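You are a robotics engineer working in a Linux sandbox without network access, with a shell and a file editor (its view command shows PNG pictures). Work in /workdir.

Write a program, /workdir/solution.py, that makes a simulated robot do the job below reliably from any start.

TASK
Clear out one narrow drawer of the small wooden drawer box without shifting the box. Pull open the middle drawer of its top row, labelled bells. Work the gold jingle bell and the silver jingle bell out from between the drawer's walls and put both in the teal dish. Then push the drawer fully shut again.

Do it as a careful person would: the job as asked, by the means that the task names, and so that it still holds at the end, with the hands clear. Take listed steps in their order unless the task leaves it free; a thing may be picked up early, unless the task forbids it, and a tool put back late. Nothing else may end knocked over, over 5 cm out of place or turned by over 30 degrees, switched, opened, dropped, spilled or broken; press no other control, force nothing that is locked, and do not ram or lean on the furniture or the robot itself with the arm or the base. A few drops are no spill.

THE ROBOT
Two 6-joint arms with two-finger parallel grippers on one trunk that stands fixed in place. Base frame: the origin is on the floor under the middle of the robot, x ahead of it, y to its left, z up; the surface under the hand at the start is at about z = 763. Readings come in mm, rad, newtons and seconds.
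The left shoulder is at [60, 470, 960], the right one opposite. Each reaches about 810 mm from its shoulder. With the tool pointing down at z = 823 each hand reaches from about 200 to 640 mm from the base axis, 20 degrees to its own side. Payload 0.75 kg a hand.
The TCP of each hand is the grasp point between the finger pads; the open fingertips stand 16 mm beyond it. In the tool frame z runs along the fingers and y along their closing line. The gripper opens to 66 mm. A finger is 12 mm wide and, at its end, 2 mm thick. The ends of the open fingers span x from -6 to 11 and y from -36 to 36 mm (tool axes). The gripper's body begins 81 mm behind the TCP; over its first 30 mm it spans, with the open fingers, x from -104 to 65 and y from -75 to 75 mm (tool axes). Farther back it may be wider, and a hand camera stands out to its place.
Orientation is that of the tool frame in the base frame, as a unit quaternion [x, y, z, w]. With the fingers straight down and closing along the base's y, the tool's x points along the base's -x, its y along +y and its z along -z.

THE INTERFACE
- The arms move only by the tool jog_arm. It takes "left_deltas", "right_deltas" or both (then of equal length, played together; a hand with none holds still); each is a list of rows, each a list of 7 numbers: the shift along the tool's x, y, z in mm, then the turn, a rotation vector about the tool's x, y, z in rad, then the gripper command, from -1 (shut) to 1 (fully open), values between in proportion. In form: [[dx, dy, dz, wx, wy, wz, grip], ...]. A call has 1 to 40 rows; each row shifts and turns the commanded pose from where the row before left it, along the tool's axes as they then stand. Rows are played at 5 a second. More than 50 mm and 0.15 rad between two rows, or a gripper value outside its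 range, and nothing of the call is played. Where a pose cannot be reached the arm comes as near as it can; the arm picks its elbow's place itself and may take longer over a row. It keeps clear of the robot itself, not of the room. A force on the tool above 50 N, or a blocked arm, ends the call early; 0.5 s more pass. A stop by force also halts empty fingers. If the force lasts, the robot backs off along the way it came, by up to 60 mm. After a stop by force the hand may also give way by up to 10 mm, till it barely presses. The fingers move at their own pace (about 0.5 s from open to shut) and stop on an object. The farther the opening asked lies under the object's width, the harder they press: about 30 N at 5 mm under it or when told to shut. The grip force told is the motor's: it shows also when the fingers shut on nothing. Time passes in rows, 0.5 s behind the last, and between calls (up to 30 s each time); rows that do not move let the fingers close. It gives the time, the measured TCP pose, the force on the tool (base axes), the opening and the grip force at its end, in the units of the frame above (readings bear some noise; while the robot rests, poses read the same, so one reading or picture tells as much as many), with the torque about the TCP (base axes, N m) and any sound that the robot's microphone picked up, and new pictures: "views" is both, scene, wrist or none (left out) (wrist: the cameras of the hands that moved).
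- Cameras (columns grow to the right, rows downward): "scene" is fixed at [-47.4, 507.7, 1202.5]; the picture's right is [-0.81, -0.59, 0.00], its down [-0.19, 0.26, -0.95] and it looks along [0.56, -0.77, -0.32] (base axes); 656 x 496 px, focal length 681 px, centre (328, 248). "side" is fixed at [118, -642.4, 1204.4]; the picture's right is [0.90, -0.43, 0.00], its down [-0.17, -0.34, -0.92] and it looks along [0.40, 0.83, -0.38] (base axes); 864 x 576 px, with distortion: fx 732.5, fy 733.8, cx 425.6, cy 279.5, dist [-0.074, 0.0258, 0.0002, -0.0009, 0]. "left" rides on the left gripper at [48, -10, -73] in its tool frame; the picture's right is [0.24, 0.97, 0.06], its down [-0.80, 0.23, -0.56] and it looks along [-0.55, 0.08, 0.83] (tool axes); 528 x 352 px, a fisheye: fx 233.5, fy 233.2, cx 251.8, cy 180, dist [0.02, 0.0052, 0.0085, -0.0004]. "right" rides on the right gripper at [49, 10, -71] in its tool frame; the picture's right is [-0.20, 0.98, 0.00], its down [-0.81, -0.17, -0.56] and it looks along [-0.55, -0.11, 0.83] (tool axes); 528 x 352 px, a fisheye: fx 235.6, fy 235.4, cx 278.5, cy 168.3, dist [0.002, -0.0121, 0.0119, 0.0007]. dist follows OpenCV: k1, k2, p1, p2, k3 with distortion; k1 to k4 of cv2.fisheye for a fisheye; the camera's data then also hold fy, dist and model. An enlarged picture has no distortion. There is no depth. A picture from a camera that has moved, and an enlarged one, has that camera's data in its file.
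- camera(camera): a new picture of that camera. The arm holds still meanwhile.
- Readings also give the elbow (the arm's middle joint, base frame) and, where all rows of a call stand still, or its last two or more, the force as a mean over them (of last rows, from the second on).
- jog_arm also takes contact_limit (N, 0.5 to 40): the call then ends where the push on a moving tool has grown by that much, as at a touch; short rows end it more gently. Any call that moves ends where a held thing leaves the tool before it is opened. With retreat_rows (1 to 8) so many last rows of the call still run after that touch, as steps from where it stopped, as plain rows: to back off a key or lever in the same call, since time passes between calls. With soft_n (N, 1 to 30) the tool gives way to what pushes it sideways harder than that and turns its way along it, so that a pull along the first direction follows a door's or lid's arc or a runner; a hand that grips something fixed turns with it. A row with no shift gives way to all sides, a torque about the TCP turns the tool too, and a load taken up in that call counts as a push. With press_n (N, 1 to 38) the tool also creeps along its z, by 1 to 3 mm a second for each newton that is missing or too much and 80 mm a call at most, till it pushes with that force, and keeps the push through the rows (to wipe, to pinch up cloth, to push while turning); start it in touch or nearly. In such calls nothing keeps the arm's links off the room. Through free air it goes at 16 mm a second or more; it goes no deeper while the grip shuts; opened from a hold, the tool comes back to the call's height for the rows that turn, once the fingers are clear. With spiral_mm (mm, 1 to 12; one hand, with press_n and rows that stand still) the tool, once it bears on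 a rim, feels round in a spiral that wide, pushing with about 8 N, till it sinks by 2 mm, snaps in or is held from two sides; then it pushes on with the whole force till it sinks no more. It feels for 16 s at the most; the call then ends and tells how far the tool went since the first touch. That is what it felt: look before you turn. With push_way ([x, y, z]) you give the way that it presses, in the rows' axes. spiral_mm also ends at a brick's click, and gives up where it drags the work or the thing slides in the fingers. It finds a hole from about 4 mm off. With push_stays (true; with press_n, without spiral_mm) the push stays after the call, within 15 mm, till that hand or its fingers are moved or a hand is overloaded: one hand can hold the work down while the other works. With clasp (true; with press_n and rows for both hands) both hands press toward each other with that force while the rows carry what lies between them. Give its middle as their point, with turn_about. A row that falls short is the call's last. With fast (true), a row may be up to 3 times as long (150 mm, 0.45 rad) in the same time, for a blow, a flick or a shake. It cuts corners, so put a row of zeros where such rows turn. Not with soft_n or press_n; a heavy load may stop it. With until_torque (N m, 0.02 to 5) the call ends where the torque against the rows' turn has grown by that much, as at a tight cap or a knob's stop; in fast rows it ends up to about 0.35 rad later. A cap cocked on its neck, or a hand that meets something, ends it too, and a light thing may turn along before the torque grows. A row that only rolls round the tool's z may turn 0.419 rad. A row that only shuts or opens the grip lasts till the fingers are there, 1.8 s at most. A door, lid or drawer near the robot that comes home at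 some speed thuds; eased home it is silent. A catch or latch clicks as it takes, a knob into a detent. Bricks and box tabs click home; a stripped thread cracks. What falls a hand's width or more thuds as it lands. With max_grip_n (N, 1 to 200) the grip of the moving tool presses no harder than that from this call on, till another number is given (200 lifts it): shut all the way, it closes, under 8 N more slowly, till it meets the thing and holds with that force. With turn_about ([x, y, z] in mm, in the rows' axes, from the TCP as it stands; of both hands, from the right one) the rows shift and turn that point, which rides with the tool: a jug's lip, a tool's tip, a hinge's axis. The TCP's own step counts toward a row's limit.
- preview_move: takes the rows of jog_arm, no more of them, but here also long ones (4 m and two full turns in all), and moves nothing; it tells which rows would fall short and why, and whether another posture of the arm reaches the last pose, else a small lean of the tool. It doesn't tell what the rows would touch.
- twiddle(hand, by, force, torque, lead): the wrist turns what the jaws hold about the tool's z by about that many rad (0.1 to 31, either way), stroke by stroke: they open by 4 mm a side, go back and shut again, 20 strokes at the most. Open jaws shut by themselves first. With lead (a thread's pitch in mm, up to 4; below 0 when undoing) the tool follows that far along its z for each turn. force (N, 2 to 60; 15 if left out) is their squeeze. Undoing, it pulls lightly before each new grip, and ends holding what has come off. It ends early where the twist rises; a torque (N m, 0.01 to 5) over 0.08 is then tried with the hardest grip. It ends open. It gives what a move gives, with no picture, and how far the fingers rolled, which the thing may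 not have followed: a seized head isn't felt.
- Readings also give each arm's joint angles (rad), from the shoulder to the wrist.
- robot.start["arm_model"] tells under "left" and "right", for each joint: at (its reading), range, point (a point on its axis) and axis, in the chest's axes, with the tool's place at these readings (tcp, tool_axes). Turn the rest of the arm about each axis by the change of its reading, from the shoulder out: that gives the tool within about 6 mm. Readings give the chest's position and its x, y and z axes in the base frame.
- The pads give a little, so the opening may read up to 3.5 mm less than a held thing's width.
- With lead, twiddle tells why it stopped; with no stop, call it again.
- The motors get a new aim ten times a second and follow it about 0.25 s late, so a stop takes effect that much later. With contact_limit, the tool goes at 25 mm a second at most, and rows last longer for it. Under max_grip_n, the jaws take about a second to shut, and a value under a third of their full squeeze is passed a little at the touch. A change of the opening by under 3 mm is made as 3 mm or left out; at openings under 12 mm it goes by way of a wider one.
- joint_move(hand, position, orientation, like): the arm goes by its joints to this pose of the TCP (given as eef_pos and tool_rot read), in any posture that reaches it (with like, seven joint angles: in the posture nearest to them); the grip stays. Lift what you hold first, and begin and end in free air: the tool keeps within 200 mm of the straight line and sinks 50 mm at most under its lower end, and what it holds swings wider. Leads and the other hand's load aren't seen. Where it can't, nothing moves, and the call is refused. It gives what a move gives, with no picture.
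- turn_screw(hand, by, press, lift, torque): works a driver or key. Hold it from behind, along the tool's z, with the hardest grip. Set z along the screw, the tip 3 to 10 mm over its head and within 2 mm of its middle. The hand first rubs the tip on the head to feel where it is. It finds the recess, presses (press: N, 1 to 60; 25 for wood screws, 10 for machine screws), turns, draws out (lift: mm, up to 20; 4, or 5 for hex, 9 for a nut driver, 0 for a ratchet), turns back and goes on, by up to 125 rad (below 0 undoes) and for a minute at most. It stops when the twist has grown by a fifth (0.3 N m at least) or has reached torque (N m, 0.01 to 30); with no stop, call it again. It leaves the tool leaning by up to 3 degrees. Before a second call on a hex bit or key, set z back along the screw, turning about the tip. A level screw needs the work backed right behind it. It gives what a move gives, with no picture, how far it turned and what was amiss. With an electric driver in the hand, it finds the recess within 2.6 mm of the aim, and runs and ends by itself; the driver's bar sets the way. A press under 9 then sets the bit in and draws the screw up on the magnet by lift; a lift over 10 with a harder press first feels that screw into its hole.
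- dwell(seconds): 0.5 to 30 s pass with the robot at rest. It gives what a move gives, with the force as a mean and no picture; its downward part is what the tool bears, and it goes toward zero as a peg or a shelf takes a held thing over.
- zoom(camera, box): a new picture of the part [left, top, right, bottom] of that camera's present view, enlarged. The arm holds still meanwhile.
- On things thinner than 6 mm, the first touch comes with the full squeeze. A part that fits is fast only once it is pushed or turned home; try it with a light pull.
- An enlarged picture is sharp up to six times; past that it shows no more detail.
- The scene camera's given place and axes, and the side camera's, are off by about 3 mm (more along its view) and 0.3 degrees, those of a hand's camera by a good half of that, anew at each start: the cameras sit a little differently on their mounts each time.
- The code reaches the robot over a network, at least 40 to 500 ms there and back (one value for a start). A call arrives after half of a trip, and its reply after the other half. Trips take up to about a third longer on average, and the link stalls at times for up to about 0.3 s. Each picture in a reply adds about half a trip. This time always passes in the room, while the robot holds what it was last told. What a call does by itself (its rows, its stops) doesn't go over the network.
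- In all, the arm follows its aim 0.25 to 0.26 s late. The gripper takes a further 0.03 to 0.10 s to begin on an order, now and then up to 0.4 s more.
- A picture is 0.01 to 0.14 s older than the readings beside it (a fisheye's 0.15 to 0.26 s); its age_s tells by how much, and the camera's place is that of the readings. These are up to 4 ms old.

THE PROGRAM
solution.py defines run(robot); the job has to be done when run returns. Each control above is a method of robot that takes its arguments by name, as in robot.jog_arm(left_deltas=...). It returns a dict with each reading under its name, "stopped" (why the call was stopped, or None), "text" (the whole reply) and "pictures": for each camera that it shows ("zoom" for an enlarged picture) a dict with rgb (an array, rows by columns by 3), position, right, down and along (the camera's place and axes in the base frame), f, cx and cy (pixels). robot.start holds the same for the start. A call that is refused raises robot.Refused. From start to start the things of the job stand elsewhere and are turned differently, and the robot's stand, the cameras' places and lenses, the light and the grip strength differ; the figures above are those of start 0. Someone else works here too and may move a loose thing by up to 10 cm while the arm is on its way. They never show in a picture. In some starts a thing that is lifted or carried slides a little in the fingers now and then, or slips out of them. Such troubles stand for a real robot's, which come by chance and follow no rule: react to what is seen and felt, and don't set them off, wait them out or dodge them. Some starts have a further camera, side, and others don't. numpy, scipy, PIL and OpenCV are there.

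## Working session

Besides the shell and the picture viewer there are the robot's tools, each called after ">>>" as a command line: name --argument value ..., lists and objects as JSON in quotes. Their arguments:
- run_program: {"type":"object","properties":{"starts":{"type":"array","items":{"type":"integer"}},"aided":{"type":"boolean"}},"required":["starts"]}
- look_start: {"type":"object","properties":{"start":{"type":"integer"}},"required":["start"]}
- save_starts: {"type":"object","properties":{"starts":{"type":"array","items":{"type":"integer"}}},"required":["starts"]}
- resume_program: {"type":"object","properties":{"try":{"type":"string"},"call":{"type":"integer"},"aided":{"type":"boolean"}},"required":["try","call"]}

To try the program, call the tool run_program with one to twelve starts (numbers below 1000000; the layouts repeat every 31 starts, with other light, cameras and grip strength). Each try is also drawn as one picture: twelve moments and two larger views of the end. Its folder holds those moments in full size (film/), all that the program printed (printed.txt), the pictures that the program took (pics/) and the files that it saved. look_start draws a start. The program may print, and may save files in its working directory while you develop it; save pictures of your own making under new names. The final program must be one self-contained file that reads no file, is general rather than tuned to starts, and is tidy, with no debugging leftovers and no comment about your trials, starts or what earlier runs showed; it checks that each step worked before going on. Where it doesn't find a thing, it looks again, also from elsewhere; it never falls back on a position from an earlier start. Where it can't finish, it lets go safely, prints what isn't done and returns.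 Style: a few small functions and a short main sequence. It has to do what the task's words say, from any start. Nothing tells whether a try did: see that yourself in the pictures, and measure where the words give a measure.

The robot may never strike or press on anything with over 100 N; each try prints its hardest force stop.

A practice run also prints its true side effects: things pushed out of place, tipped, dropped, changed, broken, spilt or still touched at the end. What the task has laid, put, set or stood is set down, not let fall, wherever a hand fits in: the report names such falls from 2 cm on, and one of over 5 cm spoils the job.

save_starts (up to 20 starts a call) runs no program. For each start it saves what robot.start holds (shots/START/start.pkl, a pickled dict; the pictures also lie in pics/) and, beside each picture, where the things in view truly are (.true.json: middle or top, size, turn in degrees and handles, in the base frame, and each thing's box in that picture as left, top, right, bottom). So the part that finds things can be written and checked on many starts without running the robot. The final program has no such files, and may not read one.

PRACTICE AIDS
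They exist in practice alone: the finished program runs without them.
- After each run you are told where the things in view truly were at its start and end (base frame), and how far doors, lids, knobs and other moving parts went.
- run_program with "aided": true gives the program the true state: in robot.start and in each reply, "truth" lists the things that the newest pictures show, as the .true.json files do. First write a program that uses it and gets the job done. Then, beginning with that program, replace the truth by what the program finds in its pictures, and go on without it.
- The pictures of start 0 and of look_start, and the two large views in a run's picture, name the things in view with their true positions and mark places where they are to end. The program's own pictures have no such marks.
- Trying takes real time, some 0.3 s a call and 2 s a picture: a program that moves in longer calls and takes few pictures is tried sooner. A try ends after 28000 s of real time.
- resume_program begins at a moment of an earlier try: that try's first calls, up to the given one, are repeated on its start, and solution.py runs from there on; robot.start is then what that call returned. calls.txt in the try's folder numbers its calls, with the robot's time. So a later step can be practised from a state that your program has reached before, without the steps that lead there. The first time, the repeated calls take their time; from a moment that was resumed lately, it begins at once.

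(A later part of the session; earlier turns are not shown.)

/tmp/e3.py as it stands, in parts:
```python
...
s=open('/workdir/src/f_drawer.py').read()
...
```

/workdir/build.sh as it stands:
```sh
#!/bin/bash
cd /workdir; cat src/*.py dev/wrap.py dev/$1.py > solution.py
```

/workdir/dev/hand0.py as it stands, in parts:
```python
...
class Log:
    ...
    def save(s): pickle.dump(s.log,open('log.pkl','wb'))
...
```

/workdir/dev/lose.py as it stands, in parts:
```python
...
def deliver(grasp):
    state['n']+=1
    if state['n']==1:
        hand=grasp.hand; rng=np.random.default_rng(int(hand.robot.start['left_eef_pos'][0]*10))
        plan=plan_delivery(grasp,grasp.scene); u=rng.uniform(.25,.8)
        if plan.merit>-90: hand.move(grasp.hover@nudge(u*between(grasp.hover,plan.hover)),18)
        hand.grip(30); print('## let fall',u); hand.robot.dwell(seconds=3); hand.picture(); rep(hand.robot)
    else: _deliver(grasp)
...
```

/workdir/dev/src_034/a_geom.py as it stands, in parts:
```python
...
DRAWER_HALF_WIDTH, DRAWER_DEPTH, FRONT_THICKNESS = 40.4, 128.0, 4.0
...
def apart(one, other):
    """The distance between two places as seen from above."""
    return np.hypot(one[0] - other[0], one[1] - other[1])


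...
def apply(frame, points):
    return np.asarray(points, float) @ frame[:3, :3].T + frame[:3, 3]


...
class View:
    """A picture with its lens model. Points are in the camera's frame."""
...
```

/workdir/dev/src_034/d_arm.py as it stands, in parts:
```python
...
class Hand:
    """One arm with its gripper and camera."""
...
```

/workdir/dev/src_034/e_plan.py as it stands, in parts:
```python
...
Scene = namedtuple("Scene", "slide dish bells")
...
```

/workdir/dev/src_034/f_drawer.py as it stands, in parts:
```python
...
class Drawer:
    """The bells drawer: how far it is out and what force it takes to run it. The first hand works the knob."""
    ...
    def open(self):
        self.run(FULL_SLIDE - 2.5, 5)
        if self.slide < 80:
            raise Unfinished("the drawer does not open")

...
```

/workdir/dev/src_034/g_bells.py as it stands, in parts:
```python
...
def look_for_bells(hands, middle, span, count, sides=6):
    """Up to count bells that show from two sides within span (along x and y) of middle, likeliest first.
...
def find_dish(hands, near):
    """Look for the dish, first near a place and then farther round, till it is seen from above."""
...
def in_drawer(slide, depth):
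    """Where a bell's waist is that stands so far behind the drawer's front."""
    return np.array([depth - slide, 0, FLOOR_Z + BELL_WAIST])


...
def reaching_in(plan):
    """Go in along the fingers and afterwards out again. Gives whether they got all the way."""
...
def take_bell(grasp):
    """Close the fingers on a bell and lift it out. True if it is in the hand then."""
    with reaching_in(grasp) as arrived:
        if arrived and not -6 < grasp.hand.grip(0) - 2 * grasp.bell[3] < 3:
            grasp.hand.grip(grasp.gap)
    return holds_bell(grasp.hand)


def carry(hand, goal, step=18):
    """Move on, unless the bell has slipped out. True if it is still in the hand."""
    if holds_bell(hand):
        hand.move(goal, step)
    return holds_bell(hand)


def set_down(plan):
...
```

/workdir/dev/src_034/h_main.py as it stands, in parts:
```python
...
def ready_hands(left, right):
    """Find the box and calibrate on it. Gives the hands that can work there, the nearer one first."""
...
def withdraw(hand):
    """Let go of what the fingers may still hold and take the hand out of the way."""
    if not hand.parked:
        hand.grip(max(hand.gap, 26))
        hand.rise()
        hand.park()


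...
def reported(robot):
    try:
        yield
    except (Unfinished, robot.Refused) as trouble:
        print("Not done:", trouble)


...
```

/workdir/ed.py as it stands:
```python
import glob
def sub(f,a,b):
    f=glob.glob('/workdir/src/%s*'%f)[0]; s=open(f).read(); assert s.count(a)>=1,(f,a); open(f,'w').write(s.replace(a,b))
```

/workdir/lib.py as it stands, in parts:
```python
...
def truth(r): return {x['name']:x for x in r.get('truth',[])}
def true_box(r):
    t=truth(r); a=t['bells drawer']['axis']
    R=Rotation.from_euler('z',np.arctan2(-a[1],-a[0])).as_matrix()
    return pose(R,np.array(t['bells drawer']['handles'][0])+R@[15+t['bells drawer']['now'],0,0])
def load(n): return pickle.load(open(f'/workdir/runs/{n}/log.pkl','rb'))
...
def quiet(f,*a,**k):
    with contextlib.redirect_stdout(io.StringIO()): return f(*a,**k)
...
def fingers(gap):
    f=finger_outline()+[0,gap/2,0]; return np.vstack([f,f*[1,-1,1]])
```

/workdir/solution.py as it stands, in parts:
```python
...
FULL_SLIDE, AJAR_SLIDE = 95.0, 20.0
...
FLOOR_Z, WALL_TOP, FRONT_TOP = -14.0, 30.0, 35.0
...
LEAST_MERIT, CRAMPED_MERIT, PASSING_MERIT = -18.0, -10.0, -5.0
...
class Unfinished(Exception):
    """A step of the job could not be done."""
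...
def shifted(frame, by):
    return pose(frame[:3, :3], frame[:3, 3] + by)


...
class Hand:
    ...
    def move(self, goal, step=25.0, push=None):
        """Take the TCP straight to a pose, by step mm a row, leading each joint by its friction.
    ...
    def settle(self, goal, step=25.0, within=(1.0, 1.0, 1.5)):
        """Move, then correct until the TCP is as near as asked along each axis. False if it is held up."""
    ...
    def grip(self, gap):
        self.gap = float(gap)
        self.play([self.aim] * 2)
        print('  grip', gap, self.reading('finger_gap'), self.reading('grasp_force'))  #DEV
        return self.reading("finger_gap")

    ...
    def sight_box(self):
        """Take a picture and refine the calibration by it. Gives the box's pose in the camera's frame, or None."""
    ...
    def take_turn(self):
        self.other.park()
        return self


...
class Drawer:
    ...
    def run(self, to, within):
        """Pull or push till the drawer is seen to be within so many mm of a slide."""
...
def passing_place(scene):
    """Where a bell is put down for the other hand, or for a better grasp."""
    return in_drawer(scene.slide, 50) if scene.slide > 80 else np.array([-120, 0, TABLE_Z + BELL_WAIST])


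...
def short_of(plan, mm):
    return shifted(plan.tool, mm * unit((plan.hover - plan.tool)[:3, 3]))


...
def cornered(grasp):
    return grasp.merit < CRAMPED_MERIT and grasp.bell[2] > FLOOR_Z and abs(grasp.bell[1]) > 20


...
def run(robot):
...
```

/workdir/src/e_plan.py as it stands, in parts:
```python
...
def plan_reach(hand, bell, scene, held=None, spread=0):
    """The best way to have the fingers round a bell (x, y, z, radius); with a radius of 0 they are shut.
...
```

```bash
cd /workdir && python - <<'EOF'
from ed import sub
sub('g','''    """Go in along the fingers and afterwards out again. Gives whether they got all the way."""
    if plan.merit < LEAST_MERIT:
        raise Unfinished("a bell lies where the fingers do not fit")
    hand = plan.hand.take_turn()
    hand.gap = plan.gap
    hand.move(plan.hover)
    hand.sight_box()
    yield (hand.settle(short_of(plan, 28), 12, 3) and hand.settle(short_of(plan, 12), 5, (1.5, 1.5, 3))
           and hand.settle(plan.tool, 3, 1.5))
''','''    """Go in along the fingers and afterwards out again. Gives whether they got all the way.

    The fingers open fully only for the last stretch, so that their wide roots do not land on the walls' tops.
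    """
    if plan.merit < LEAST_MERIT:
        raise Unfinished("a bell lies where the fingers do not fit")
    hand = plan.hand.take_turn()
    hand.gap = 0.7 * plan.gap
    hand.move(plan.hover)
    hand.sight_box()
    inside = hand.settle(short_of(plan, 28), 12, 3) and hand.settle(short_of(plan, 12), 5, (1.5, 1.5, 3))
    hand.grip(plan.gap)
    yield inside and hand.settle(plan.tool, 3, 1.5)
''')
sub('g','''def cornered(grasp):
    return grasp.merit < CRAMPED_MERIT and grasp.bell[2] > FLOOR_Z and abs(grasp.bell[1]) > 20
''','''def cornered(grasp, misses):
    """Whether a bell had better be swept off the drawer's side first; the more misses, the sooner."""
    return grasp.merit < CRAMPED_MERIT + 2 * misses and grasp.bell[2] > FLOOR_Z and abs(grasp.bell[1]) > 12
''')
sub('g','''    inward = np.array([0, -np.sign(bell[1]), 0])
    spot = np.r_[bell[:3] - 5.5 * inward + [0, 0, 7], 0]
''','''    inward = np.sign(passing_place(scene) - bell[:3])
    spot = np.r_[bell[:3] + [0, -5.5 * inward[1], 7], 0]
''')
sub('g',"shifted(plan.tool, 14 * inward), 2)","shifted(plan.tool, abs(bell[1]) * inward * [0.25, 0.7, 0]), 2)")
sub('g',"    for _ in range(8):\n        dish = find_dish","    for attempt in range(8):\n        dish = find_dish")
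sub('g',"if cornered(grasp):","if cornered(grasp, attempt - lifted):")
sub('f',"self.run(FULL_SLIDE - 2.5, 5)","self.run(FULL_SLIDE - 2.5, 4)")
EOF
./build.sh resume; echo START=6210 >> solution.py; head -40 runs/030_start5043/calls.txt | cut -c1-90 | sed -n 22,40p; sed -n 26,34p runs/031_start6210/calls.txt | cut -c1-90
```

```text
22 36.1 s camera
23 38.4 s jog_arm
24 38.4 s camera
25 41.9 s jog_arm
26 42.0 s camera
27 44.3 s jog_arm
28 44.3 s camera
29 47.0 s jog_arm
30 47.1 s camera
31 52.6 s jog_arm
32 55.8 s jog_arm
33 55.9 s camera
34 59.0 s jog_arm
35 63.4 s jog_arm
36 65.5 s jog_arm
37 66.9 s jog_arm
38 68.5 s jog_arm
39 73.1 s jog_arm
40 74.7 s jog_arm
26 35.3 s camera
27 44.1 s jog_arm
28 46.3 s jog_arm
29 46.4 s camera
30 54.8 s jog_arm
31 54.9 s camera
32 58.4 s jog_arm
33 63.0 s jog_arm
34 65.0 s jog_arm
```

>>> resume_program --try "031_start6210" --call 31 --aided true

```text
start 6210: the program ran to its end; ended at 600 s after 257 calls; force stops 0; side effects: none; picture: runs/036_start6210/film.png
truly, at the start (base frame, mm): bells drawer middle [513.0, -63.0, 839.0], slid to 0.0 (shut 0.0, open 95.0); sorting dish middle [309.0, -179.0, 767.0], turned 104.0 degrees; small drawer box middle [523.0, -64.0, 818.0], turned -95.0 degrees; twine drawer middle [504.0, -156.0, 839.0], slid to 0.0 (shut 0.0, open 95.0); buttons drawer middle [521.0, 29.0, 839.0], slid to 0.0 (shut 0.0, open 95.0); spare drawer middle [504.0, -156.0, 778.0], slid to 0.0 (shut 0.0, open 95.0); foam drawer middle [521.0, 29.0, 778.0], slid to 0.0 (shut 0.0, open 95.0); enamel dot backing film middle [467.0, 153.0, 755.0], turned -147.0 degrees; large enamel dot middle [497.0, 159.0, 757.0], turned -147.0 degrees; large enamel dot middle [490.0, 168.0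, 757.0], turned -147.0 degrees; gems drawer middle [513.0, -63.0, 778.0], slid to 0.0 (shut 0.0, open 95.0); large enamel dot middle [484.0, 178.0, 757.0], turned -147.0 degrees; large enamel dot middle [478.0, 188.0, 757.0], turned -147.0 degrees; blue pulpboard tag middle [491.0, 248.0, 755.0], turned -103.0 degrees; ink pad lid middle [591.0, -369.0, 767.0], turned -79.0 degrees; press crank middle [733.0, 114.0, 887.0], turned to 0.0 degrees (shut 0.0, open 1080.0)
truly, at the end (base frame, mm): bells drawer middle [512.0, -62.0, 839.0], slid to 0.0 (shut 0.0, open 95.0); jingle bell middle [304.0, -169.0, 767.0], turned -114.0 degrees; sorting dish middle [309.0, -179.0, 767.0], turned 104.0 degrees; jingle bell middle [317.0, -190.0, 767.0], turned -27.0 degrees; small drawer box middle [522.0, -63.0, 818.0], turned -95.0 degrees; cocoa card middle [490.0, -516.0, 762.0], turned -93.0 degrees; cream pulpboard tag middle [508.0, 344.0, 755.0], turned -83.0 degrees; blue pulpboard tag middle [491.0, 248.0, 755.0], turned -103.0 degrees; pull tab middle [506.0, -594.0, 762.0], slid to -0.0 (shut 0.0, open 12.0); twine drawer middle [504.0, -155.0, 839.0], slid to 0.0 (shut 0.0, open 95.0); twine spool middle [483.0, -136.0, 841.0], turned -95.0 degrees; glass craft mat middle [562.0, -533.0, 757.0], turned -95.0 degrees; clear stamp block middle [486.0, -663.0, 767.0], turned -95.0 degrees; ink pad lid middle [591.0, -369.0, 767.0], turned -79.0 degrees; large enamel dot middle [478.0, 188.0, 757.0], turned -147.0 degrees; large enamel dot middle [484.0, 178.0, 757.0], turned -147.0 degrees
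truly, parts that move: bells drawer slides from 0 (shut) to 95 (open) mm: 0 at the start, 0 to 93.6 on the way, 0 at the end; twine drawer slides from 0 (shut) to 95 (open) mm: 0 at the start, 0 to 0 on the way, 0 at the end; buttons drawer slides from 0 (shut) to 95 (open) mm: 0 at the start, 0 to 0 on the way, 0 at the end; spare drawer slides from 0 (shut) to 95 (open) mm: 0 at the start, 0 to 0 on the way, 0 at the end; foam drawer slides from 0 (shut) to 95 (open) mm: 0 at the start, 0 to 0 on the way, 0 at the end; gems drawer slides from 0 (shut) to 95 (open) mm: 0 at the start, 0 to 0 on the way, 0 at the end; press crank turns from 0 (shut) to 1080 (open) degrees: 0 at the start, 0 to 0 on the way, 0 at the end; pull tab slides from 0 (shut) to 12 (open) mm: -0 at the start, -0 to -0 on the way, -0 at the end
```

```bash
cd /workdir && cat > gr.sh <<'EOF'
#!/bin/bash
# grasp episodes of a run, short
awk '/^## /{p=1;n=0} p&&/TRUTH/{n++} p&&!/sight|plan /{print} p&&(/plan /||/ dish /){p=0}' runs/$1/out.txt | sed 's/sort \[[^]]*\] [0-9]* //; s/ t [0-9.]* #/ #/' | tr -s ' ' | cut -c1-170
EOF
chmod +x gr.sh; ./gr.sh 036_start6210
```

```text
## grasp right [-32.7 -30.8 -7. 9. ] merit -3.3
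 move r [-48.1 -8.2 75.5] err [ 0.8 -0.4 1. ] F [-14.9 -23.5 -3.5] gap 17.9 # 77
 move r [-40. -18.2 31.4] err [-0.9 0.9 2.7] F [-1. 1.6 4.9] gap 17.9 # 79
 move r [-37.1 -21.7 16. ] err [ 1.4 -0.8 2.1] F [-0.5 1.5 5.1] gap 17.9 # 80
 grip 25.91112640006306 26.0 0.0
 move r [-35. -24.3 4.5] err [0.6 0.3 0.7] F [0.6 1. 5.4] gap 26.0 # 82
 grip 0 15.7 32.8
 TRUTH #83 bell [-34.2 1.3 0. ] 93.2 jing [ 7.6 -28.1 -5. ] 0 jing [-32.5 -28.7 -5. ] 1 smal [ 68.2 1.5 -21. ] 0
 move r [-38.6 -19.9 23.7] err [-0.6 -1. 0. ] F [ 0.2 -0.9 -8.2] gap 15.7 # 84
 move r [-48.1 -8.2 75.5] err [-2.3 -1.6 -6.6] F [-13.1 -19.5 -4.9] gap 15.7 # 85
 TRUTH #85 bell [-34.2 1.3 0. ] 93.2 jing [ 7.6 -28.1 -5. ] 0 jing [-49.9 -14.2 60. ] 2 smal [ 68.2 1.5 -21. ] 0
## grasp SWEEP left [ 9.8 -29.5 -7. 9. ] merit -7.1
 move r [-137.6 -381.2 211.4] err [-4.4 -0.2 -0.8] F [ 2.5 2. -6.9] gap 65.5 # 110
 move l [-57.4 1.6 71.1] err [-0.7 0.9 0.4] F [-9.2 16.8 1.7] gap 0.0 # 112
 move l [-18.5 -20.4 26.9] err [0.3 2.7 0.7] F [-10.7 20. 3.7] gap 0.0 # 114
 move l [ -8.6 -25.9 15.6] err [-0.5 3. -0.5] F [-11.4 20.1 3.6] gap 0.0 # 115
 move l [ -8.4 -26.5 15.7] err [ 0.4 1. -0.6] F [-11.4 22. 3.2] gap 0.0 # 116
 grip 0.0 0.0 23.2
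 move l [ -1.2 -30.1 7.1] err [1. 0.7 0.9] F [-10.8 22.9 3.7] gap 0.0 # 118
 TRUTH #118 bell [-34.2 1.3 0. ] 93.2 jing [ 11.4 -25.7 -5. ] 0 jing [-124.6 -143.4 -72. ] 0 smal [ 68.2 1.5 -21. ] 0
 move l [-8.5 -9.5 7.1] err [ 0.2 -0.7 0.5] F [ 11.8 -24.3 -7.2] gap 0.0 # 119
 TRUTH #119 bell [-34.2 1.3 0. ] 93.2 jing [ 11.3 -13.7 -4. ] 21 jing [-124.6 -143.4 -72. ] 0 smal [ 68.2 1.5 -21. ] 0
 move l [-13.5 -23.1 21.2] err [-0.5 -0.2 -0.3] F [-11.1 22.7 2.6] gap 0.0 # 120
 move l [-57.4 1.6 71.1] err [ 2.3 -1.1 -0.7] F [ 11.6 -20.4 -5.5] gap 0.0 # 121
 TRUTH #121 bell [-34.2 1.3 0. ] 93.2 jing [ 11.6 -16.7 -5. ] 0 jing [-124.6 -143.4 -72. ] 0 smal [ 68.2 1.5 -21. ] 0
 move l [-212.7 462.9 211.9] err [ 2.1 -1.7 5.2] F [ 2.2 -1.7 -8.9] gap 0.0 # 122
 move r [-169.7 -165.3 81.9] err [-1. 0.7 -0.5] F [ -5.5 -10.2 1.2] gap 65.5 # 123
 dish 0.86 [-132.5 -135. -59. ] 49 colour 0.48 0.42
## grasp SWEEP left [ 13.5 -18.9 -7. 9. ] merit -5.6
 move r [-137.4 -381.2 211.5] err [-1.8 -0.1 -0.7] F [ 2.5 1.3 -8.3] gap 65.5 # 139
 move l [-65.5 -2.3 69.6] err [ 1.7 -0.1 0.9] F [-9.4 21.1 1.1] gap 0.0 # 141
 move l [-17.9 -15.9 24.4] err [ 1.3 1. -0.7] F [-10.9 22.3 3.6] gap 0.0 # 143
 move l [ -6.5 -19.2 13.6] err [ 0.5 -0.3 -0.4] F [-7.6 14.8 5.3] gap 0.0 # 144
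 grip 0.0 0.0 23.2
 move l [ 2. -21.6 5.6] err [1.3 0.6 0.2] F [-11.6 21. 5.6] gap 0.0 # 146
 TRUTH #146 bell [-34.2 1.3 0. ] 93.2 jing [ 15.3 -13.3 -5. ] 0 jing [-124.6 -143.4 -72. ] 0 smal [ 68.2 1.5 -21. ] 0
 move l [-2.7 -8.4 5.6] err [ 0.9 -0.3 -0.5] F [ 11.1 -26.7 -7.8] gap 0.0 # 147
 TRUTH #147 bell [-34.2 1.3 0. ] 93.2 jing [16.6 -5.2 -5. ] 1 jing [-124.6 -143.4 -72. ] 0 smal [ 68.2 1.5 -21. ] 0
 move l [-12.2 -17.6 19. ] err [ 0.8 -0.2 -0.1] F [ 1.3 0. -8.4] gap 0.0 # 148
 move l [-65.5 -2.3 69.6] err [1.2 0.4 1.2] F [ 9.3 -23.2 -6.4] gap 0.0 # 149
 TRUTH #149 bell [-34.2 1.3 0. ] 93.2 jing [16.6 -5.2 -5. ] 0 jing [-124.6 -143.4 -72. ] 0 smal [ 68.2 1.5 -21. ] 0
 move l [-214. 462.9 212. ] err [ 2.9 -1.5 2.6] F [ 1.5 -1.4 -10.3] gap 0.0 # 150
 move r [-169.7 -165.3 81.9] err [-0.3 -1.1 -0.6] F [ -6.4 -10.6 0. ] gap 65.5 # 151
 dish 0.86 [-132.5 -135. -59. ] 49 colour 0.47 0.41
## grasp right [18.9 -6.8 -7. 9. ] merit -7.7
 move r [-65.8 1.7 69.9] err [ 0.2 -2.5 -3.5] F [ -3.8 -12. 1.7] gap 16.8 # 168
 move r [-12.4 -3.6 18.3] err [-0.4 -0.1 0.5] F [ -6.5 -12.4 3.7] gap 16.8 # 170
 move r [-1. -4.8 7.2] err [ 1.3 -1.8 -0.7] F [ -9.2 -15. 4. ] gap 16.8 # 171
 move r [-1.4 -4.2 7.4] err [-0.5 0.2 -0.4] F [-0.1 -2.2 -1.3] gap 16.8 # 172
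 grip 23.869082634830953 23.8 0.1
 move r [ 7.6 -5.6 -1.1] err [-0.5 -0.6 0.6] F [-6.7 -9.4 4.2] gap 23.8 # 174
 grip 0 15.7 32.9
 TRUTH #175 bell [-34.2 1.3 0. ] 93.2 jing [17.6 -5.1 -5. ] 1 smal [ 68.2 1.5 -21. ] 0
 move r [-6.7 -4.2 12.8] err [ 0.9 0.1 -0.2] F [11.2 16.2 -7.8] gap 15.7 # 176
 move r [-65.8 1.7 69.9] err [ 0.4 0.6 -0.2] F [ 8.9 17.4 -5.3] gap 15.7 # 177
 TRUTH #177 bell [-34.2 1.3 0. ] 93.2 jing [-56.5 3.3 66. ] 1 smal [ 68.2 1.5 -21. ] 0
```

```bash
cd /workdir && python - <<'EOF'
from ed import sub
sub('g',"spot = np.r_[bell[:3] + [0, -5.5 * inward[1], 7], 0]","spot = np.array([bell[0], -inward[1] * min(abs(bell[1]) + 10, DRAWER_HALF_WIDTH - 4.5), bell[2] + 7, 0])")
sub('g',"shifted(plan.tool, abs(bell[1]) * inward * [0.25, 0.7, 0]), 2)","shifted(plan.tool, abs(bell[1]) * inward * [0.12, 0.8, 0] - [0, 0, 3]), 2)")
EOF
cat > dev/corner.py <<'EOF'
def main(robot):
    left, right = Hand(robot, "left"), Hand(robot, "right")
    left.other, right.other = right, left
    rng=np.random.default_rng(int(abs(robot.start['left_eef_pos'][0])*10+abs(robot.start['left_ft_force'][0])*1000))
    drawer = Drawer(ready_hands(left, right)); drawer.open(); hands=drawer.hands
    dish=find_dish(hands,in_drawer(drawer.slide,0))
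    bells=sorted(look_for_bells(hands, in_drawer(drawer.slide, 66), (58, 36), 2),key=lambda b:-b[0])
    for n,x in enumerate((rng.uniform(-4,14),14-drawer.slide+rng.uniform(0,5))):
        bell=bells[n]; side=rng.choice([-1,1]); scene=Scene(drawer.slide,dish,[bells[1-n]])
        target=np.array([x,side*10,-5.5,bell[3]])
        opts=[]
        for h in hands:
            g=plan_reach(h,bell,scene); p=plan_reach(h,target,scene,g); opts.append((g.merit+p.merit,g,p))
        _,g,p=max(opts,key=lambda o:o[0])
        print('SETUP',bell,target,g.merit,p.merit)
        if take_bell(g):
            carry(g.hand,p.hover); g.hand.settle(short_of(p,28),12,2); set_down(p)
        bells[n]=np.array([x,side*30,-7,bell[3]])
        q=max((plan_reach(h,np.array([x+2*(n==0)-2*n,side*22,-4,0]),scene) for h in hands),key=lambda p:p.merit)
        back=np.array([0,-side*25,0]); s=q._replace(tool=shifted(q.tool,back),hover=shifted(q.hover,back),merit=0)
        with reaching_in(s) as ok:
            s.hand.move(q.tool,2)
            s.hand.move(shifted(q.tool,back/2),4)
    print('SETUP DONE')
    for step in (clear_drawer, Drawer.shut):
        with reported(robot):
            step(drawer)
        for hand in drawer.hands:
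            withdraw(hand)
EOF
./build.sh corner
```

```text
(no output)
```

>>> run_program --starts '[1,3,20,10]' --aided true

```text
start 1: the program ran to its end; ended at 836 s after 357 calls; force stops 0; side effects: none; picture: runs/037_start1/film.png
truly, at the start (base frame, mm): bells drawer middle [604.0, 139.0, 843.0], slid to 0.0 (shut 0.0, open 95.0); sorting dish middle [429.0, 20.0, 772.0], turned 121.0 degrees; small drawer box middle [613.0, 139.0, 822.0], turned -91.0 degrees; twine drawer middle [602.0, 46.0, 843.0], slid to 0.0 (shut 0.0, open 95.0); buttons drawer middle [605.0, 233.0, 843.0], slid to 0.0 (shut 0.0, open 95.0); spare drawer middle [602.0, 46.0, 782.0], slid to 0.0 (shut 0.0, open 95.0); foam drawer middle [605.0, 233.0, 782.0], slid to 0.0 (shut 0.0, open 95.0); gems drawer middle [604.0, 139.0, 782.0], slid to 0.0 (shut 0.0, open 95.0); large enamel dot middle [610.0, 375.0, 761.0], turned -98.0 degrees; enamel dot backing film middle [628.0, 344.0, 759.0], turned -98.0 degrees; large enamel dot middle [621.0, 373.0, 761.0], turned -98.0 degrees; large enamel dot middle [633.0, 372.0, 761.0], turned -98.0 degrees; large enamel dot middle [644.0, 370.0, 761.0], turned -98.0 degrees; cocoa card middle [617.0, -313.0, 766.0], turned -89.0 degrees; ink pad lid middle [706.0, -159.0, 771.0], turned -74.0 degrees; blue pulpboard tag middle [615.0, 461.0, 759.0], turned -124.0 degrees
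truly, at the end (base frame, mm): bells drawer middle [601.0, 139.0, 843.0], slid to 0.0 (shut 0.0, open 95.0); jingle bell middle [418.0, 13.0, 771.0], turned -41.0 degrees; sorting dish middle [429.0, 20.0, 772.0], turned 121.0 degrees; jingle bell middle [442.0, 30.0, 769.0], turned -58.0 degrees; small drawer box middle [611.0, 139.0, 822.0], turned -91.0 degrees; cream pulpboard tag middle [565.0, 530.0, 759.0], turned -78.0 degrees; buttons drawer middle [603.0, 232.0, 843.0], slid to 0.0 (shut 0.0, open 95.0); large enamel dot middle [610.0, 375.0, 761.0], turned -98.0 degrees; blue pulpboard tag middle [615.0, 461.0, 759.0], turned -124.0 degrees; large enamel dot middle [621.0, 373.0, 761.0], turned -98.0 degrees
truly, parts that move: bells drawer slides from 0 (shut) to 95 (open) mm: 0 at the start, 0 to 94.5 on the way, 0 at the end; twine drawer slides from 0 (shut) to 95 (open) mm: 0 at the start, 0 to 0 on the way, 0 at the end; buttons drawer slides from 0 (shut) to 95 (open) mm: 0 at the start, 0 to 0 on the way, 0 at the end; spare drawer slides from 0 (shut) to 95 (open) mm: 0 at the start, 0 to 0.1 on the way, 0.1 at the end; foam drawer slides from 0 (shut) to 95 (open) mm: 0 at the start, 0 to 0.2 on the way, 0.2 at the end; gems drawer slides from 0 (shut) to 95 (open) mm: 0 at the start, 0 to 0.1 on the way, 0.1 at the end; press crank turns from 0 (shut) to 1080 (open) degrees: 0 at the start, 0 to 0 on the way, 0 at the end; stamp press lid turns from 0 (shut) to 186 (open) degrees: -1.2 at the start, -1.2 to -1.2 on the way, -1.2 at the end

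start 3: the program ran to its end; ended at 590 s after 287 calls; force stops 0; side effects: none; picture: runs/037_start3/film.png
truly, at the start (base frame, mm): bells drawer middle [571.0, -10.0, 844.0], slid to 0.0 (shut 0.0, open 95.0); sorting dish middle [381.0, -120.0, 773.0], turned -62.0 degrees; small drawer box middle [581.0, -11.0, 823.0], turned -92.0 degrees; buttons drawer middle [575.0, 83.0, 844.0], slid to 0.0 (shut 0.0, open 95.0); twine drawer middle [568.0, -104.0, 844.0], slid to 0.0 (shut 0.0, open 95.0); foam drawer middle [575.0, 83.0, 783.0], slid to 0.0 (shut 0.0, open 95.0); spare drawer middle [568.0, -104.0, 783.0], slid to 0.0 (shut 0.0, open 95.0); blue pulpboard tag middle [512.0, 277.0, 760.0], turned -93.0 degrees; gems drawer middle [571.0, -10.0, 783.0], slid to 0.0 (shut 0.0, open 95.0); enamel dot backing film middle [615.0, 186.0, 759.0], turned -93.0 degrees; ink pad lid middle [666.0, -311.0, 772.0], turned -76.0 degrees; cocoa card middle [573.0, -463.0, 767.0], turned -90.0 degrees; glass craft mat middle [646.0, -477.0, 762.0], turned -92.0 degrees; pull tab middle [594.0, -541.0, 767.0], slid to 0.0 (shut 0.0, open 12.0); cream pulpboard tag middle [601.0, 383.0, 760.0], turned -107.0 degrees; ink pad middle [708.0, -432.0, 773.0], turned -89.0 degrees
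truly, at the end (base frame, mm): bells drawer middle [572.0, -11.0, 844.0], slid to 0.0 (shut 0.0, open 95.0); jingle bell middle [393.0, -122.0, 773.0], turned -81.0 degrees; sorting dish middle [381.0, -120.0, 773.0], turned -62.0 degrees; jingle bell middle [370.0, -113.0, 773.0], turned 101.0 degrees; small drawer box middle [581.0, -11.0, 823.0], turned -92.0 degrees; blue pulpboard tag middle [512.0, 277.0, 760.0], turned -93.0 degrees; cocoa card middle [573.0, -463.0, 767.0], turned -90.0 degrees; cream pulpboard tag middle [601.0, 383.0, 760.0], turned -107.0 degrees; pull tab middle [594.0, -541.0, 767.0], slid to 0.0 (shut 0.0, open 12.0)
truly, parts that move: bells drawer slides from 0 (shut) to 95 (open) mm: 0 at the start, 0 to 94.6 on the way, 0 at the end; buttons drawer slides from 0 (shut) to 95 (open) mm: 0 at the start, 0 to 0 on the way, 0 at the end; twine drawer slides from 0 (shut) to 95 (open) mm: 0 at the start, 0 to 0 on the way, 0 at the end; foam drawer slides from 0 (shut) to 95 (open) mm: 0 at the start, 0 to 0 on the way, 0 at the end; spare drawer slides from 0 (shut) to 95 (open) mm: 0 at the start, 0 to 0 on the way, 0 at the end; gems drawer slides from 0 (shut) to 95 (open) mm: 0 at the start, 0 to 0 on the way, 0 at the end; pull tab slides from 0 (shut) to 12 (open) mm: 0 at the start, 0 to 0 on the way, 0 at the end; press crank turns from 0 (shut) to 1080 (open) degrees: 0 at the start, 0 to 0 on the way, 0 at the end

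start 20: the program ran to its end; ended at 854 s after 376 calls; force stops 0; side effects: none; picture: runs/037_start20/film.png
truly, at the start (base frame, mm): bells drawer middle [487.0, 76.0, 837.0], slid to 0.0 (shut 0.0, open 95.0); sorting dish middle [351.0, -62.0, 766.0], turned -73.0 degrees; small drawer box middle [497.0, 76.0, 816.0], turned -86.0 degrees; twine drawer middle [493.0, -17.0, 837.0], slid to 0.0 (shut 0.0, open 95.0); buttons drawer middle [481.0, 169.0, 837.0], slid to 0.0 (shut 0.0, open 95.0); spare drawer middle [493.0, -17.0, 776.0], slid to 0.0 (shut 0.0, open 95.0); foam drawer middle [481.0, 169.0, 776.0], slid to 0.0 (shut 0.0, open 95.0); gems drawer middle [487.0, 76.0, 776.0], slid to 0.0 (shut 0.0, open 95.0); ink pad lid middle [640.0, -208.0, 765.0], turned -70.0 degrees; large enamel dot middle [471.0, 303.0, 755.0], turned -46.0 degrees; cocoa card middle [562.0, -368.0, 760.0], turned -85.0 degrees; enamel dot backing film middle [507.0, 298.0, 753.0], turned -46.0 degrees; blue pulpboard tag middle [429.0, 380.0, 753.0], turned -129.0 degrees; glass craft mat middle [635.0, -375.0, 756.0], turned -87.0 degrees; ink pad middle [693.0, -325.0, 767.0], turned -84.0 degrees; cream pulpboard tag middle [417.0, 467.0, 753.0], turned -134.0 degrees
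truly, at the end (base frame, mm): bells drawer middle [486.0, 75.0, 837.0], slid to 0.3 (shut 0.0, open 95.0); jingle bell middle [340.0, -74.0, 766.0], turned 3.0 degrees; sorting dish middle [351.0, -62.0, 766.0], turned -72.0 degrees; jingle bell middle [367.0, -55.0, 766.0], turned -141.0 degrees; small drawer box middle [496.0, 75.0, 816.0], turned -86.0 degrees; cream pulpboard tag middle [417.0, 467.0, 753.0], turned -134.0 degrees; blue pulpboard tag middle [429.0, 380.0, 753.0], turned -129.0 degrees; large enamel dot middle [471.0, 303.0, 755.0], turned -46.0 degrees; buttons drawer middle [480.0, 168.0, 837.0], slid to 0.0 (shut 0.0, open 95.0); enamel dot backing film middle [507.0, 298.0, 753.0], turned -46.0 degrees; cocoa card middle [562.0, -368.0, 760.0], turned -85.0 degrees; clear stamp block middle [579.0, -514.0, 766.0], turned -86.0 degrees; foam drawer middle [480.0, 168.0, 776.0], slid to 0.0 (shut 0.0, open 95.0)
truly, parts that move: bells drawer slides from 0 (shut) to 95 (open) mm: 0 at the start, 0 to 94.5 on the way, 0.3 at the end; twine drawer slides from 0 (shut) to 95 (open) mm: 0 at the start, 0 to 0 on the way, 0 at the end; buttons drawer slides from 0 (shut) to 95 (open) mm: 0 at the start, 0 to 0 on the way, 0 at the end; spare drawer slides from 0 (shut) to 95 (open) mm: 0 at the start, 0 to 0 on the way, 0 at the end; foam drawer slides from 0 (shut) to 95 (open) mm: 0 at the start, 0 to 0 on the way, 0 at the end; gems drawer slides from 0 (shut) to 95 (open) mm: 0 at the start, 0 to 0 on the way, 0 at the end; pull tab slides from 0 (shut) to 12 (open) mm: 0 at the start, 0 to 0 on the way, 0 at the end; stamp press lid turns from 0 (shut) to 186 (open) degrees: -1.2 at the start, -1.2 to -1.2 on the way, -1.2 at the end

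start 10: the program ran to its end; ended at 554 s after 267 calls; force stops 0; side effects: none; picture: runs/037_start10/film.png
truly, at the start (base frame, mm): bells drawer middle [513.0, -64.0, 839.0], slid to 0.0 (shut 0.0, open 95.0); sorting dish middle [309.0, -179.0, 767.0], turned 104.0 degrees; small drawer box middle [523.0, -65.0, 818.0], turned -95.0 degrees; buttons drawer middle [521.0, 29.0, 839.0], slid to 0.0 (shut 0.0, open 95.0); twine drawer middle [504.0, -157.0, 839.0], slid to 0.0 (shut 0.0, open 95.0); enamel dot backing film middle [467.0, 153.0, 755.0], turned -147.0 degrees; foam drawer middle [521.0, 29.0, 778.0], slid to 0.0 (shut 0.0, open 95.0); large enamel dot middle [478.0, 187.0, 757.0], turned -147.0 degrees; spare drawer middle [504.0, -157.0, 778.0], slid to 0.0 (shut 0.0, open 95.0); gems drawer middle [513.0, -64.0, 778.0], slid to 0.0 (shut 0.0, open 95.0); blue pulpboard tag middle [491.0, 248.0, 755.0], turned -103.0 degrees; ink pad lid middle [591.0, -369.0, 767.0], turned -79.0 degrees; cream pulpboard tag middle [508.0, 344.0, 755.0], turned -83.0 degrees; cocoa card middle [490.0, -516.0, 762.0], turned -93.0 degrees; press crank middle [733.0, 114.0, 887.0], turned to 0.0 degrees (shut 0.0, open 1080.0); white plastic tub middle [736.0, -319.0, 804.0], turned -97.0 degrees
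truly, at the end (base frame, mm): bells drawer middle [512.0, -64.0, 839.0], slid to 0.2 (shut 0.0, open 95.0); jingle bell middle [294.0, -176.0, 767.0], turned -165.0 degrees; sorting dish middle [309.0, -179.0, 767.0], turned 104.0 degrees; jingle bell middle [323.0, -177.0, 767.0], turned -5.0 degrees; small drawer box middle [522.0, -65.0, 818.0], turned -95.0 degrees; cocoa card middle [490.0, -516.0, 762.0], turned -93.0 degrees; cream pulpboard tag middle [508.0, 344.0, 755.0], turned -83.0 degrees; blue pulpboard tag middle [491.0, 248.0, 755.0], turned -103.0 degrees; pull tab middle [506.0, -594.0, 762.0], slid to -0.0 (shut 0.0, open 12.0); twine drawer middle [504.0, -157.0, 839.0], slid to 0.0 (shut 0.0, open 95.0); twine spool middle [483.0, -138.0, 841.0], turned -95.0 degrees; glass craft mat middle [562.0, -534.0, 757.0], turned -95.0 degrees; clear stamp block middle [486.0, -663.0, 767.0], turned -95.0 degrees; ink pad lid middle [591.0, -369.0, 767.0], turned -79.0 degrees; small enamel dot middle [446.0, 167.0, 756.0], turned -147.0 degrees; small enamel dot middle [438.0, 162.0, 756.0], turned -147.0 degrees
truly, parts that move: bells drawer slides from 0 (shut) to 95 (open) mm: 0 at the start, 0 to 92.5 on the way, 0.2 at the end; buttons drawer slides from 0 (shut) to 95 (open) mm: 0 at the start, 0 to 0 on the way, 0 at the end; twine drawer slides from 0 (shut) to 95 (open) mm: 0 at the start, 0 to 0 on the way, 0 at the end; foam drawer slides from 0 (shut) to 95 (open) mm: 0 at the start, 0 to 0 on the way, 0 at the end; spare drawer slides from 0 (shut) to 95 (open) mm: 0 at the start, 0 to 0 on the way, 0 at the end; gems drawer slides from 0 (shut) to 95 (open) mm: 0 at the start, 0 to 0 on the way, 0 at the end; press crank turns from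 0 (shut) to 1080 (open) degrees: 0 at the start, 0 to 0 on the way, 0 at the end; pull tab slides from 0 (shut) to 12 (open) mm: -0 at the start, -0 to -0 on the way, -0 at the end
```

```bash
cd /workdir; for s in 1 3 20 10; do echo "== $s"; sed -n '/SETUP DONE/,$p' runs/037_start$s/out.txt | awk '/^## /{p=1;n=0;print} p&&/TRUTH/{n++; if(n<=3)print} p&&/ grip 0 /{print} p&&(/plan /||/ dish /){p=0}' | sed 's/sort \[[^]]*\] [0-9]* //; s/jing \[[^]]*-7[0-9]\. *\] [0-9]* //; s/bell \[[^]]*\]//' | tr -s ' ' | cut -c1-150; done
```

```text
== 1
## grasp SWEEP left [-1.9 33.2 -7. 7.6] merit -4.9
 TRUTH #168 86.9 jing [-73.3 30.4 -5. ] 0 jing [ 1.7 32.2 -5. ] 47 smal [ 67. -1.2 -21. ] 0
 TRUTH #169 86.8 jing [-73.3 30.4 -5. ] 0 jing [ 0.8 18.2 -7. ] 115 smal [ 67. -1.2 -21. ] 0
 TRUTH #171 86.8 jing [-73.3 30.4 -5. ] 0 jing [ 0.8 18.2 -7. ] 115 smal [ 67. -1.2 -21. ] 0
## grasp left [-4.5 21.2 -7. 7.4] merit -5.7
 grip 0 14.1 30.2
 TRUTH #217 94.5 jing [-80.3 31.3 -5. ] 0 jing [-6.2 18.1 -7. ] 114 smal [ 67. -0.2 -21. ] 0
 TRUTH #219 94.5 jing [-80.3 31.3 -5. ] 0 jing [-43.9 -5.3 63. ] 114 smal [ 67. -0.2 -21. ] 0
## grasp SWEEP left [-79.5 33.1 -7. 8. ] merit -5.5
 TRUTH #250 94.4 jing [-80.3 33.3 -5. ] 9 smal [ 67. -0.2 -21. ] 0
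 TRUTH #252 94.5 jing [-80.3 31.3 -5. ] 0 smal [ 67. -0.2 -21. ] 0
## grasp SWEEP left [-79.2 32.5 -7. 7.9] merit -5.1
 TRUTH #276 94.4 jing [-81.3 31.3 -7. ] 1 smal [ 66. -0.2 -19. ] 1
 TRUTH #277 94.1 jing [-79. 4.4 -5. ] 33 smal [ 66. -0.2 -21. ] 0
 TRUTH #279 94.1 jing [-77.1 7.4 -5. ] 0 smal [ 66. -0.2 -21. ] 0
## grasp left [-75.2 8.5 -7. 8. ] merit -1.7
 grip 0 14.1 30.2
 TRUTH #302 94.1 jing [-77.1 7.4 -5. ] 1 smal [ 66. -0.2 -21. ] 0
 TRUTH #304 94.1 jing [-69. 0.5 64. ] 22 smal [ 66. -0.2 -21. ] 0
== 3
## grasp SWEEP left [ 0.1 -32.4 -7. 9.1] merit -5.1
 TRUTH #149 92.7 jing [ 3.1 -26.3 -5. ] 0 jing [-80.3 30.4 -5. ] 0 smal [ 68.1 0.3 -21. ] 0
 TRUTH #150 92.7 jing [ 0.1 -3.4 -5. ] 1 jing [-80.3 30.4 -5. ] 0 smal [ 68.1 0.3 -21. ] 0
 TRUTH #152 92.7 jing [ 0.1 -3.4 -5. ] 0 jing [-80.3 30.4 -5. ] 0 smal [ 68.1 0.3 -21. ] 0
## grasp right [ 2.7 -3.2 -7. 9.1] merit -4.6
 grip 0 16.6 32.4
 TRUTH #172 92.7 jing [ 0.1 -2.4 -5. ] 0 jing [-80.3 30.4 -5. ] 0 smal [ 68.1 0.3 -21. ] 0
 TRUTH #174 92.7 jing [-39.9 -2. 66. ] 0 jing [-80.3 30.4 -5. ] 0 smal [ 68.1 0.3 -21. ] 0
## grasp SWEEP right [-77.7 30.8 -7. 9.1] merit -3.6
 TRUTH #205 92.7 jing [-81.1 26.4 -5. ] 0 smal [ 68.1 0.3 -21. ] 0
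 TRUTH #206 92.7 jing [-78.3 5.5 -5. ] 0 smal [ 68.1 0.3 -21. ] 0
 TRUTH #208 92.7 jing [-78.3 5.5 -5. ] 0 smal [ 68.1 0.3 -21. ] 0
## grasp right [-76.2 5.9 -7. 9. ] merit -5.1
 grip 0 16.1 32.7
 TRUTH #232 91.3 jing [-76.3 6.6 -4. ] 1 smal [ 68.1 0.3 -21. ] 0
 TRUTH #234 91.3 jing [-71.7 -9.3 66. ] 2 smal [ 68.1 0.3 -21. ] 0
== 20
## grasp SWEEP right [-7.7 33.9 -7. 8.6] merit -4.3
 TRUTH #185 82.3 jing [-70. 30.9 -4. ] 0 jing [ 0.3 33. -3. ] 39 smal [ 67.1 -0.7 -21. ] 0
 TRUTH #187 81.7 jing [-70. 30.9 -4. ] 0 jing [ 3.8 25.7 -4. ] 0 smal [ 67.1 -0.7 -21. ] 0
## grasp SWEEP left [-5.1 27.4 -7. 9.2] merit -4.6
 TRUTH #232 93.5 jing [-82. 30.8 -4. ] 0 jing [-8.2 25.6 -4. ] 0 smal [ 67.1 -0.7 -21. ] 0
 TRUTH #233 93.4 jing [-82. 30.8 -4. ] 0 jing [-7.6 5.5 -4. ] 0 smal [ 67.1 -0.7 -21. ] 0
 TRUTH #235 93.5 jing [-82. 30.8 -4. ] 0 jing [-7.6 5.5 -4. ] 0 smal [ 67.1 -0.7 -21. ] 0
## grasp left [-5.5 6.8 -7. 9.2] merit -3.2
 grip 0 16.6 32.9
 TRUTH #254 92.6 jing [-81. 30.7 -4. ] 0 jing [-7.5 7.5 -4. ] 0 smal [ 67.1 -0.7 -21. ] 0
 TRUTH #256 92.6 jing [-81. 30.7 -4. ] 0 jing [-32.9 2.3 69. ] 0 smal [ 67.1 -0.7 -21. ] 0
## grasp SWEEP right [-78.8 31.8 -7. 9.2] merit -4.2
 TRUTH #292 92.7 jing [-80.8 19.6 -4. ] 0 smal [ 67.1 -0.7 -21. ] 0
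 TRUTH #293 92.7 jing [-80.2 -0.4 -4. ] 0 smal [ 67.1 -0.7 -21. ] 0
 TRUTH #295 92.7 jing [-79.2 -0.5 -4. ] 0 smal [ 67.1 -0.7 -21. ] 0
## grasp left [-77.5 -0.2 -7. 9.2] merit -1.6
 grip 0 16.7 32.3
 TRUTH #320 92.7 jing [-80.1 0.5 -4. ] 0 smal [ 67.1 -0.7 -21. ] 0
 TRUTH #322 92.7 jing [-67.2 -1.4 67. ] 0 smal [ 67.1 -0.7 -21. ] 0
== 10
## grasp right [-1.8 16.2 -7. 9. ] merit -5.2
 grip 0 15.9 24.0
 TRUTH #150 91.5 jing [-78.8 28.4 -5. ] 0 jing [-2.2 14.2 -5. ] 2 smal [ 68.4 -0.5 -21. ] 0
 TRUTH #152 91.5 jing [-78.8 28.4 -5. ] 0 jing [-38.7 -4.1 64. ] 3 smal [ 68.4 -0.5 -21. ] 0
## grasp SWEEP right [-77. 30.8 -7. 9. ] merit -3.6
 TRUTH #185 91.6 jing [-80.8 28.2 -6. ] 2 smal [ 66.4 -0.7 -19. ] 1
 TRUTH #186 91.7 jing [-76.7 5.5 -5. ] 2 smal [ 68.4 -0.5 -21. ] 0
 TRUTH #188 91.7 jing [-76.7 5.5 -5. ] 0 smal [ 68.4 -0.5 -21. ] 0
## grasp right [-75.5 7. -7. 9. ] merit -2.1
 grip 0 15.9 24.0
 TRUTH #213 91.4 jing [-75.7 5.6 -5. ] 2 smal [ 68.4 -0.5 -21. ] 0
 TRUTH #215 91.4 jing [-64. -2.4 69. ] 2 smal [ 68.4 -0.5 -21. ] 0
```

```bash
cd /workdir && cat src/c_things.py; cat > t72.py <<'EOF'
from lib import *
import os
from multiprocessing import Pool
def one(d):
    out=[]
    log=pickle.load(open(d,'rb'))
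    if 'truth' not in log[0][2]: return out
    for n,k,r in log:
        if n=='zoom' and 'cam' in k and 'bells drawer' in truth(r) and truth(r)['bells drawer']['now']>80:
            try: B=inv(true_box(r))
            except Exception: continue
            v=View(r['pictures']['zoom']); sl=truth(r)['bells drawer']['now']
            if k['cam'][0,3]<-125: continue
            S=quiet(bell_sightings,v,k['cam'],in_drawer(sl,66),70)
            for t in r['truth']:
                if t['name']=='jingle bell':
                    c=apply(B,t['centre'])
                    if abs(c[2]+5)<4 and t.get('tilt',0)<5:
                        m=[s for s in S if apart(s,c)<6]
                        if m: out.append([*c,*k['cam'][:3,3],*m[0]])
    return out
with Pool(2) as p: R=np.array(sum(p.map(one,sorted(glob.glob('runs/02[789]*/log.pkl')+glob.glob('runs/03[67]*/log.pkl'))),[]))
np.save('v/bias.npy',R)
np.set_printoptions(precision=2)
e=R[:,6:8]-R[:,:2]; t=(R[:,:2]-R[:,3:5])/(R[:,5:6]+7)
print(len(R),e.mean(0),e.std(0))
for i in (0,1):
    A=np.c_[np.ones(len(R)),t[:,i],R[:,i]/100]; c=np.linalg.lstsq(A,e[:,i],rcond=None)[0]; print(c,(e[:,i]-A@c).std(),t[:,i].mean(),t[:,i].std())
    A=A[:,:2]; c=np.linalg.lstsq(A,e[:,i],rcond=None)[0]; print(c,(e[:,i]-A@c).std())
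EOF
OMP_NUM_THREADS=1 python t72.py
```

```text
# ---------------------------------------------------------------- seeing the bells and the dish

def top_view(view, camera, middle, span, grain):
    """The picture laid on the level plane through middle: the plane's points and their colours."""
    steps = np.arange(-span, span, grain)
    points = middle + grid(steps, steps, [0]).reshape(len(steps), len(steps), 3)
    return points, view.sample(apply(inv(camera), points))


def edge_field(colours):
    """Edges as complex numbers, at twice the gradient's angle and of size near 1 where they are clear."""
    logs = np.log(cv2.GaussianBlur(colours, (0, 0), 1.2) + 20)
    layers = logs.mean(2), logs[..., 0] - logs[..., 2]
    edges = sum((np.gradient(layer, axis=0) + 1j * np.gradient(layer, axis=1)) ** 2 for layer in layers)
    return edges / (abs(edges) + 6 * np.median(abs(edges[colours.any(2)])) + 1e-9)


def ring_fit(edges, radius, grain, blur):
    """For each point, the share of the circle round it that edges run along."""
    steps = grain * np.arange(-int(1.3 * radius / grain) - 4, int(1.3 * radius / grain) + 5)
    offsets = steps[:, None] + 1j * steps
    ring = np.exp(-((abs(offsets) - radius) / blur) ** 2 - 2j * np.angle(offsets))
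    return fftconvolve(edges, ring / abs(ring).sum(), "same").real


def glint(colours, size):
    """For each point, 1 where the brightness round it varies as on polished metal, and less as in a shadow."""
    brightness = np.log(cv2.GaussianBlur(colours, (0, 0), 1.2) + 8).mean(2)
    variance = cv2.blur(brightness**2, (size, size)) - cv2.blur(brightness, (size, size)) ** 2
    return np.clip(variance / 0.04, 0, 1) ** 0.25


def bell_sightings(view, camera, middle, span, grain=0.25):
    """What glints and has a bell's waist, shoulder and stub near middle, as rows x, y, z, radius, likeness."""
    radii, fits = np.arange(7, 10.6, 0.25), 0
    for height, share, weight in ((10.4, 0.19, 0.2), (5.3, 0.7, 0.5), (0, 1, 1)):
        points, colours = top_view(view, camera, middle + [0, 0, height], span, grain)
        edges = edge_field(colours)
        fits += weight * np.array([ring_fit(edges, share * radius, grain, 0.45) for radius in radii])
    likeness = fits.max(0)
    peaks = (likeness == maximum_filter(likeness, int(18 / grain))) & (likeness > 0.25)
    likeness *= glint(colours, int(8 / grain))
    return np.c_[points[peaks], radii[fits.argmax(0)[peaks]], likeness[peaks]]


def dish_sighting(view, camera, middle, radii=range(42, 54)):
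    """The teal disc with one of these radii near middle, as x, y, z, radius; None if none shows."""
    points, colours = top_view(view, camera, np.r_[middle[:2], TABLE_Z + DISH_HEIGHT], 250, 1.0)
    red, green, blue = np.log(cv2.GaussianBlur(colours, (0, 0), 1.0) + 8).transpose(2, 0, 1)
    teal = np.clip((np.minimum(green - red, blue - red + 0.2) - 0.08) / 0.15, 0, 1)
    soft = cv2.GaussianBlur(teal, (0, 0), 1.5)
    edges = (np.gradient(soft, axis=0) + 1j * np.gradient(soft, axis=1)) ** 2
    fits = np.array([ring_fit(edges / (abs(edges) + 0.003), radius, 1.0, 2.0) for radius in radii])
    fits *= cv2.blur(teal, (60, 60)) > 0.3
    size, row, column = np.unravel_index(fits.argmax(), fits.shape)
    print('  dish %.2f' % fits.max(), points[row, column], radii[size], 'colour %.2f %.2f' % ((green - red)[row, column], (blue - red)[row, column]))  #DEV
    return np.r_[points[row, column], radii[size]] if fits.max() > 0.3 else None


242 [1.19 0.08] [0.8  0.73]
[ 4.34 -6.69  4.76] 0.7676328323166581 0.17788456959433988 0.16899989117219305
[0.98 1.21] 0.7723817079154549
[0.07 0.44 0.03] 0.7286296374152123 0.021327390268889454 0.161106785618776
[0.07 0.48] 0.7286449940325125
```

```bash
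cd /workdir && python - <<'EOF'
from ed import sub
sub('g',"""    spot = np.array([bell[0], -inward[1] * min(abs(bell[1]) + 10, DRAWER_HALF_WIDTH - 4.5), bell[2] + 7, 0])
""","""    aside = np.clip(DRAWER_HALF_WIDTH - 3 - abs(bell[1]), 4.5, 10)
    spot = np.r_[bell[:3] + [0, -inward[1] * aside, 13 - 0.8 * aside], 0]
""")
EOF
sed -i 's/rng.uniform(-4,14)/rng.uniform(4,18)/' dev/corner.py; ./build.sh corner
```

```text
(no output)
```

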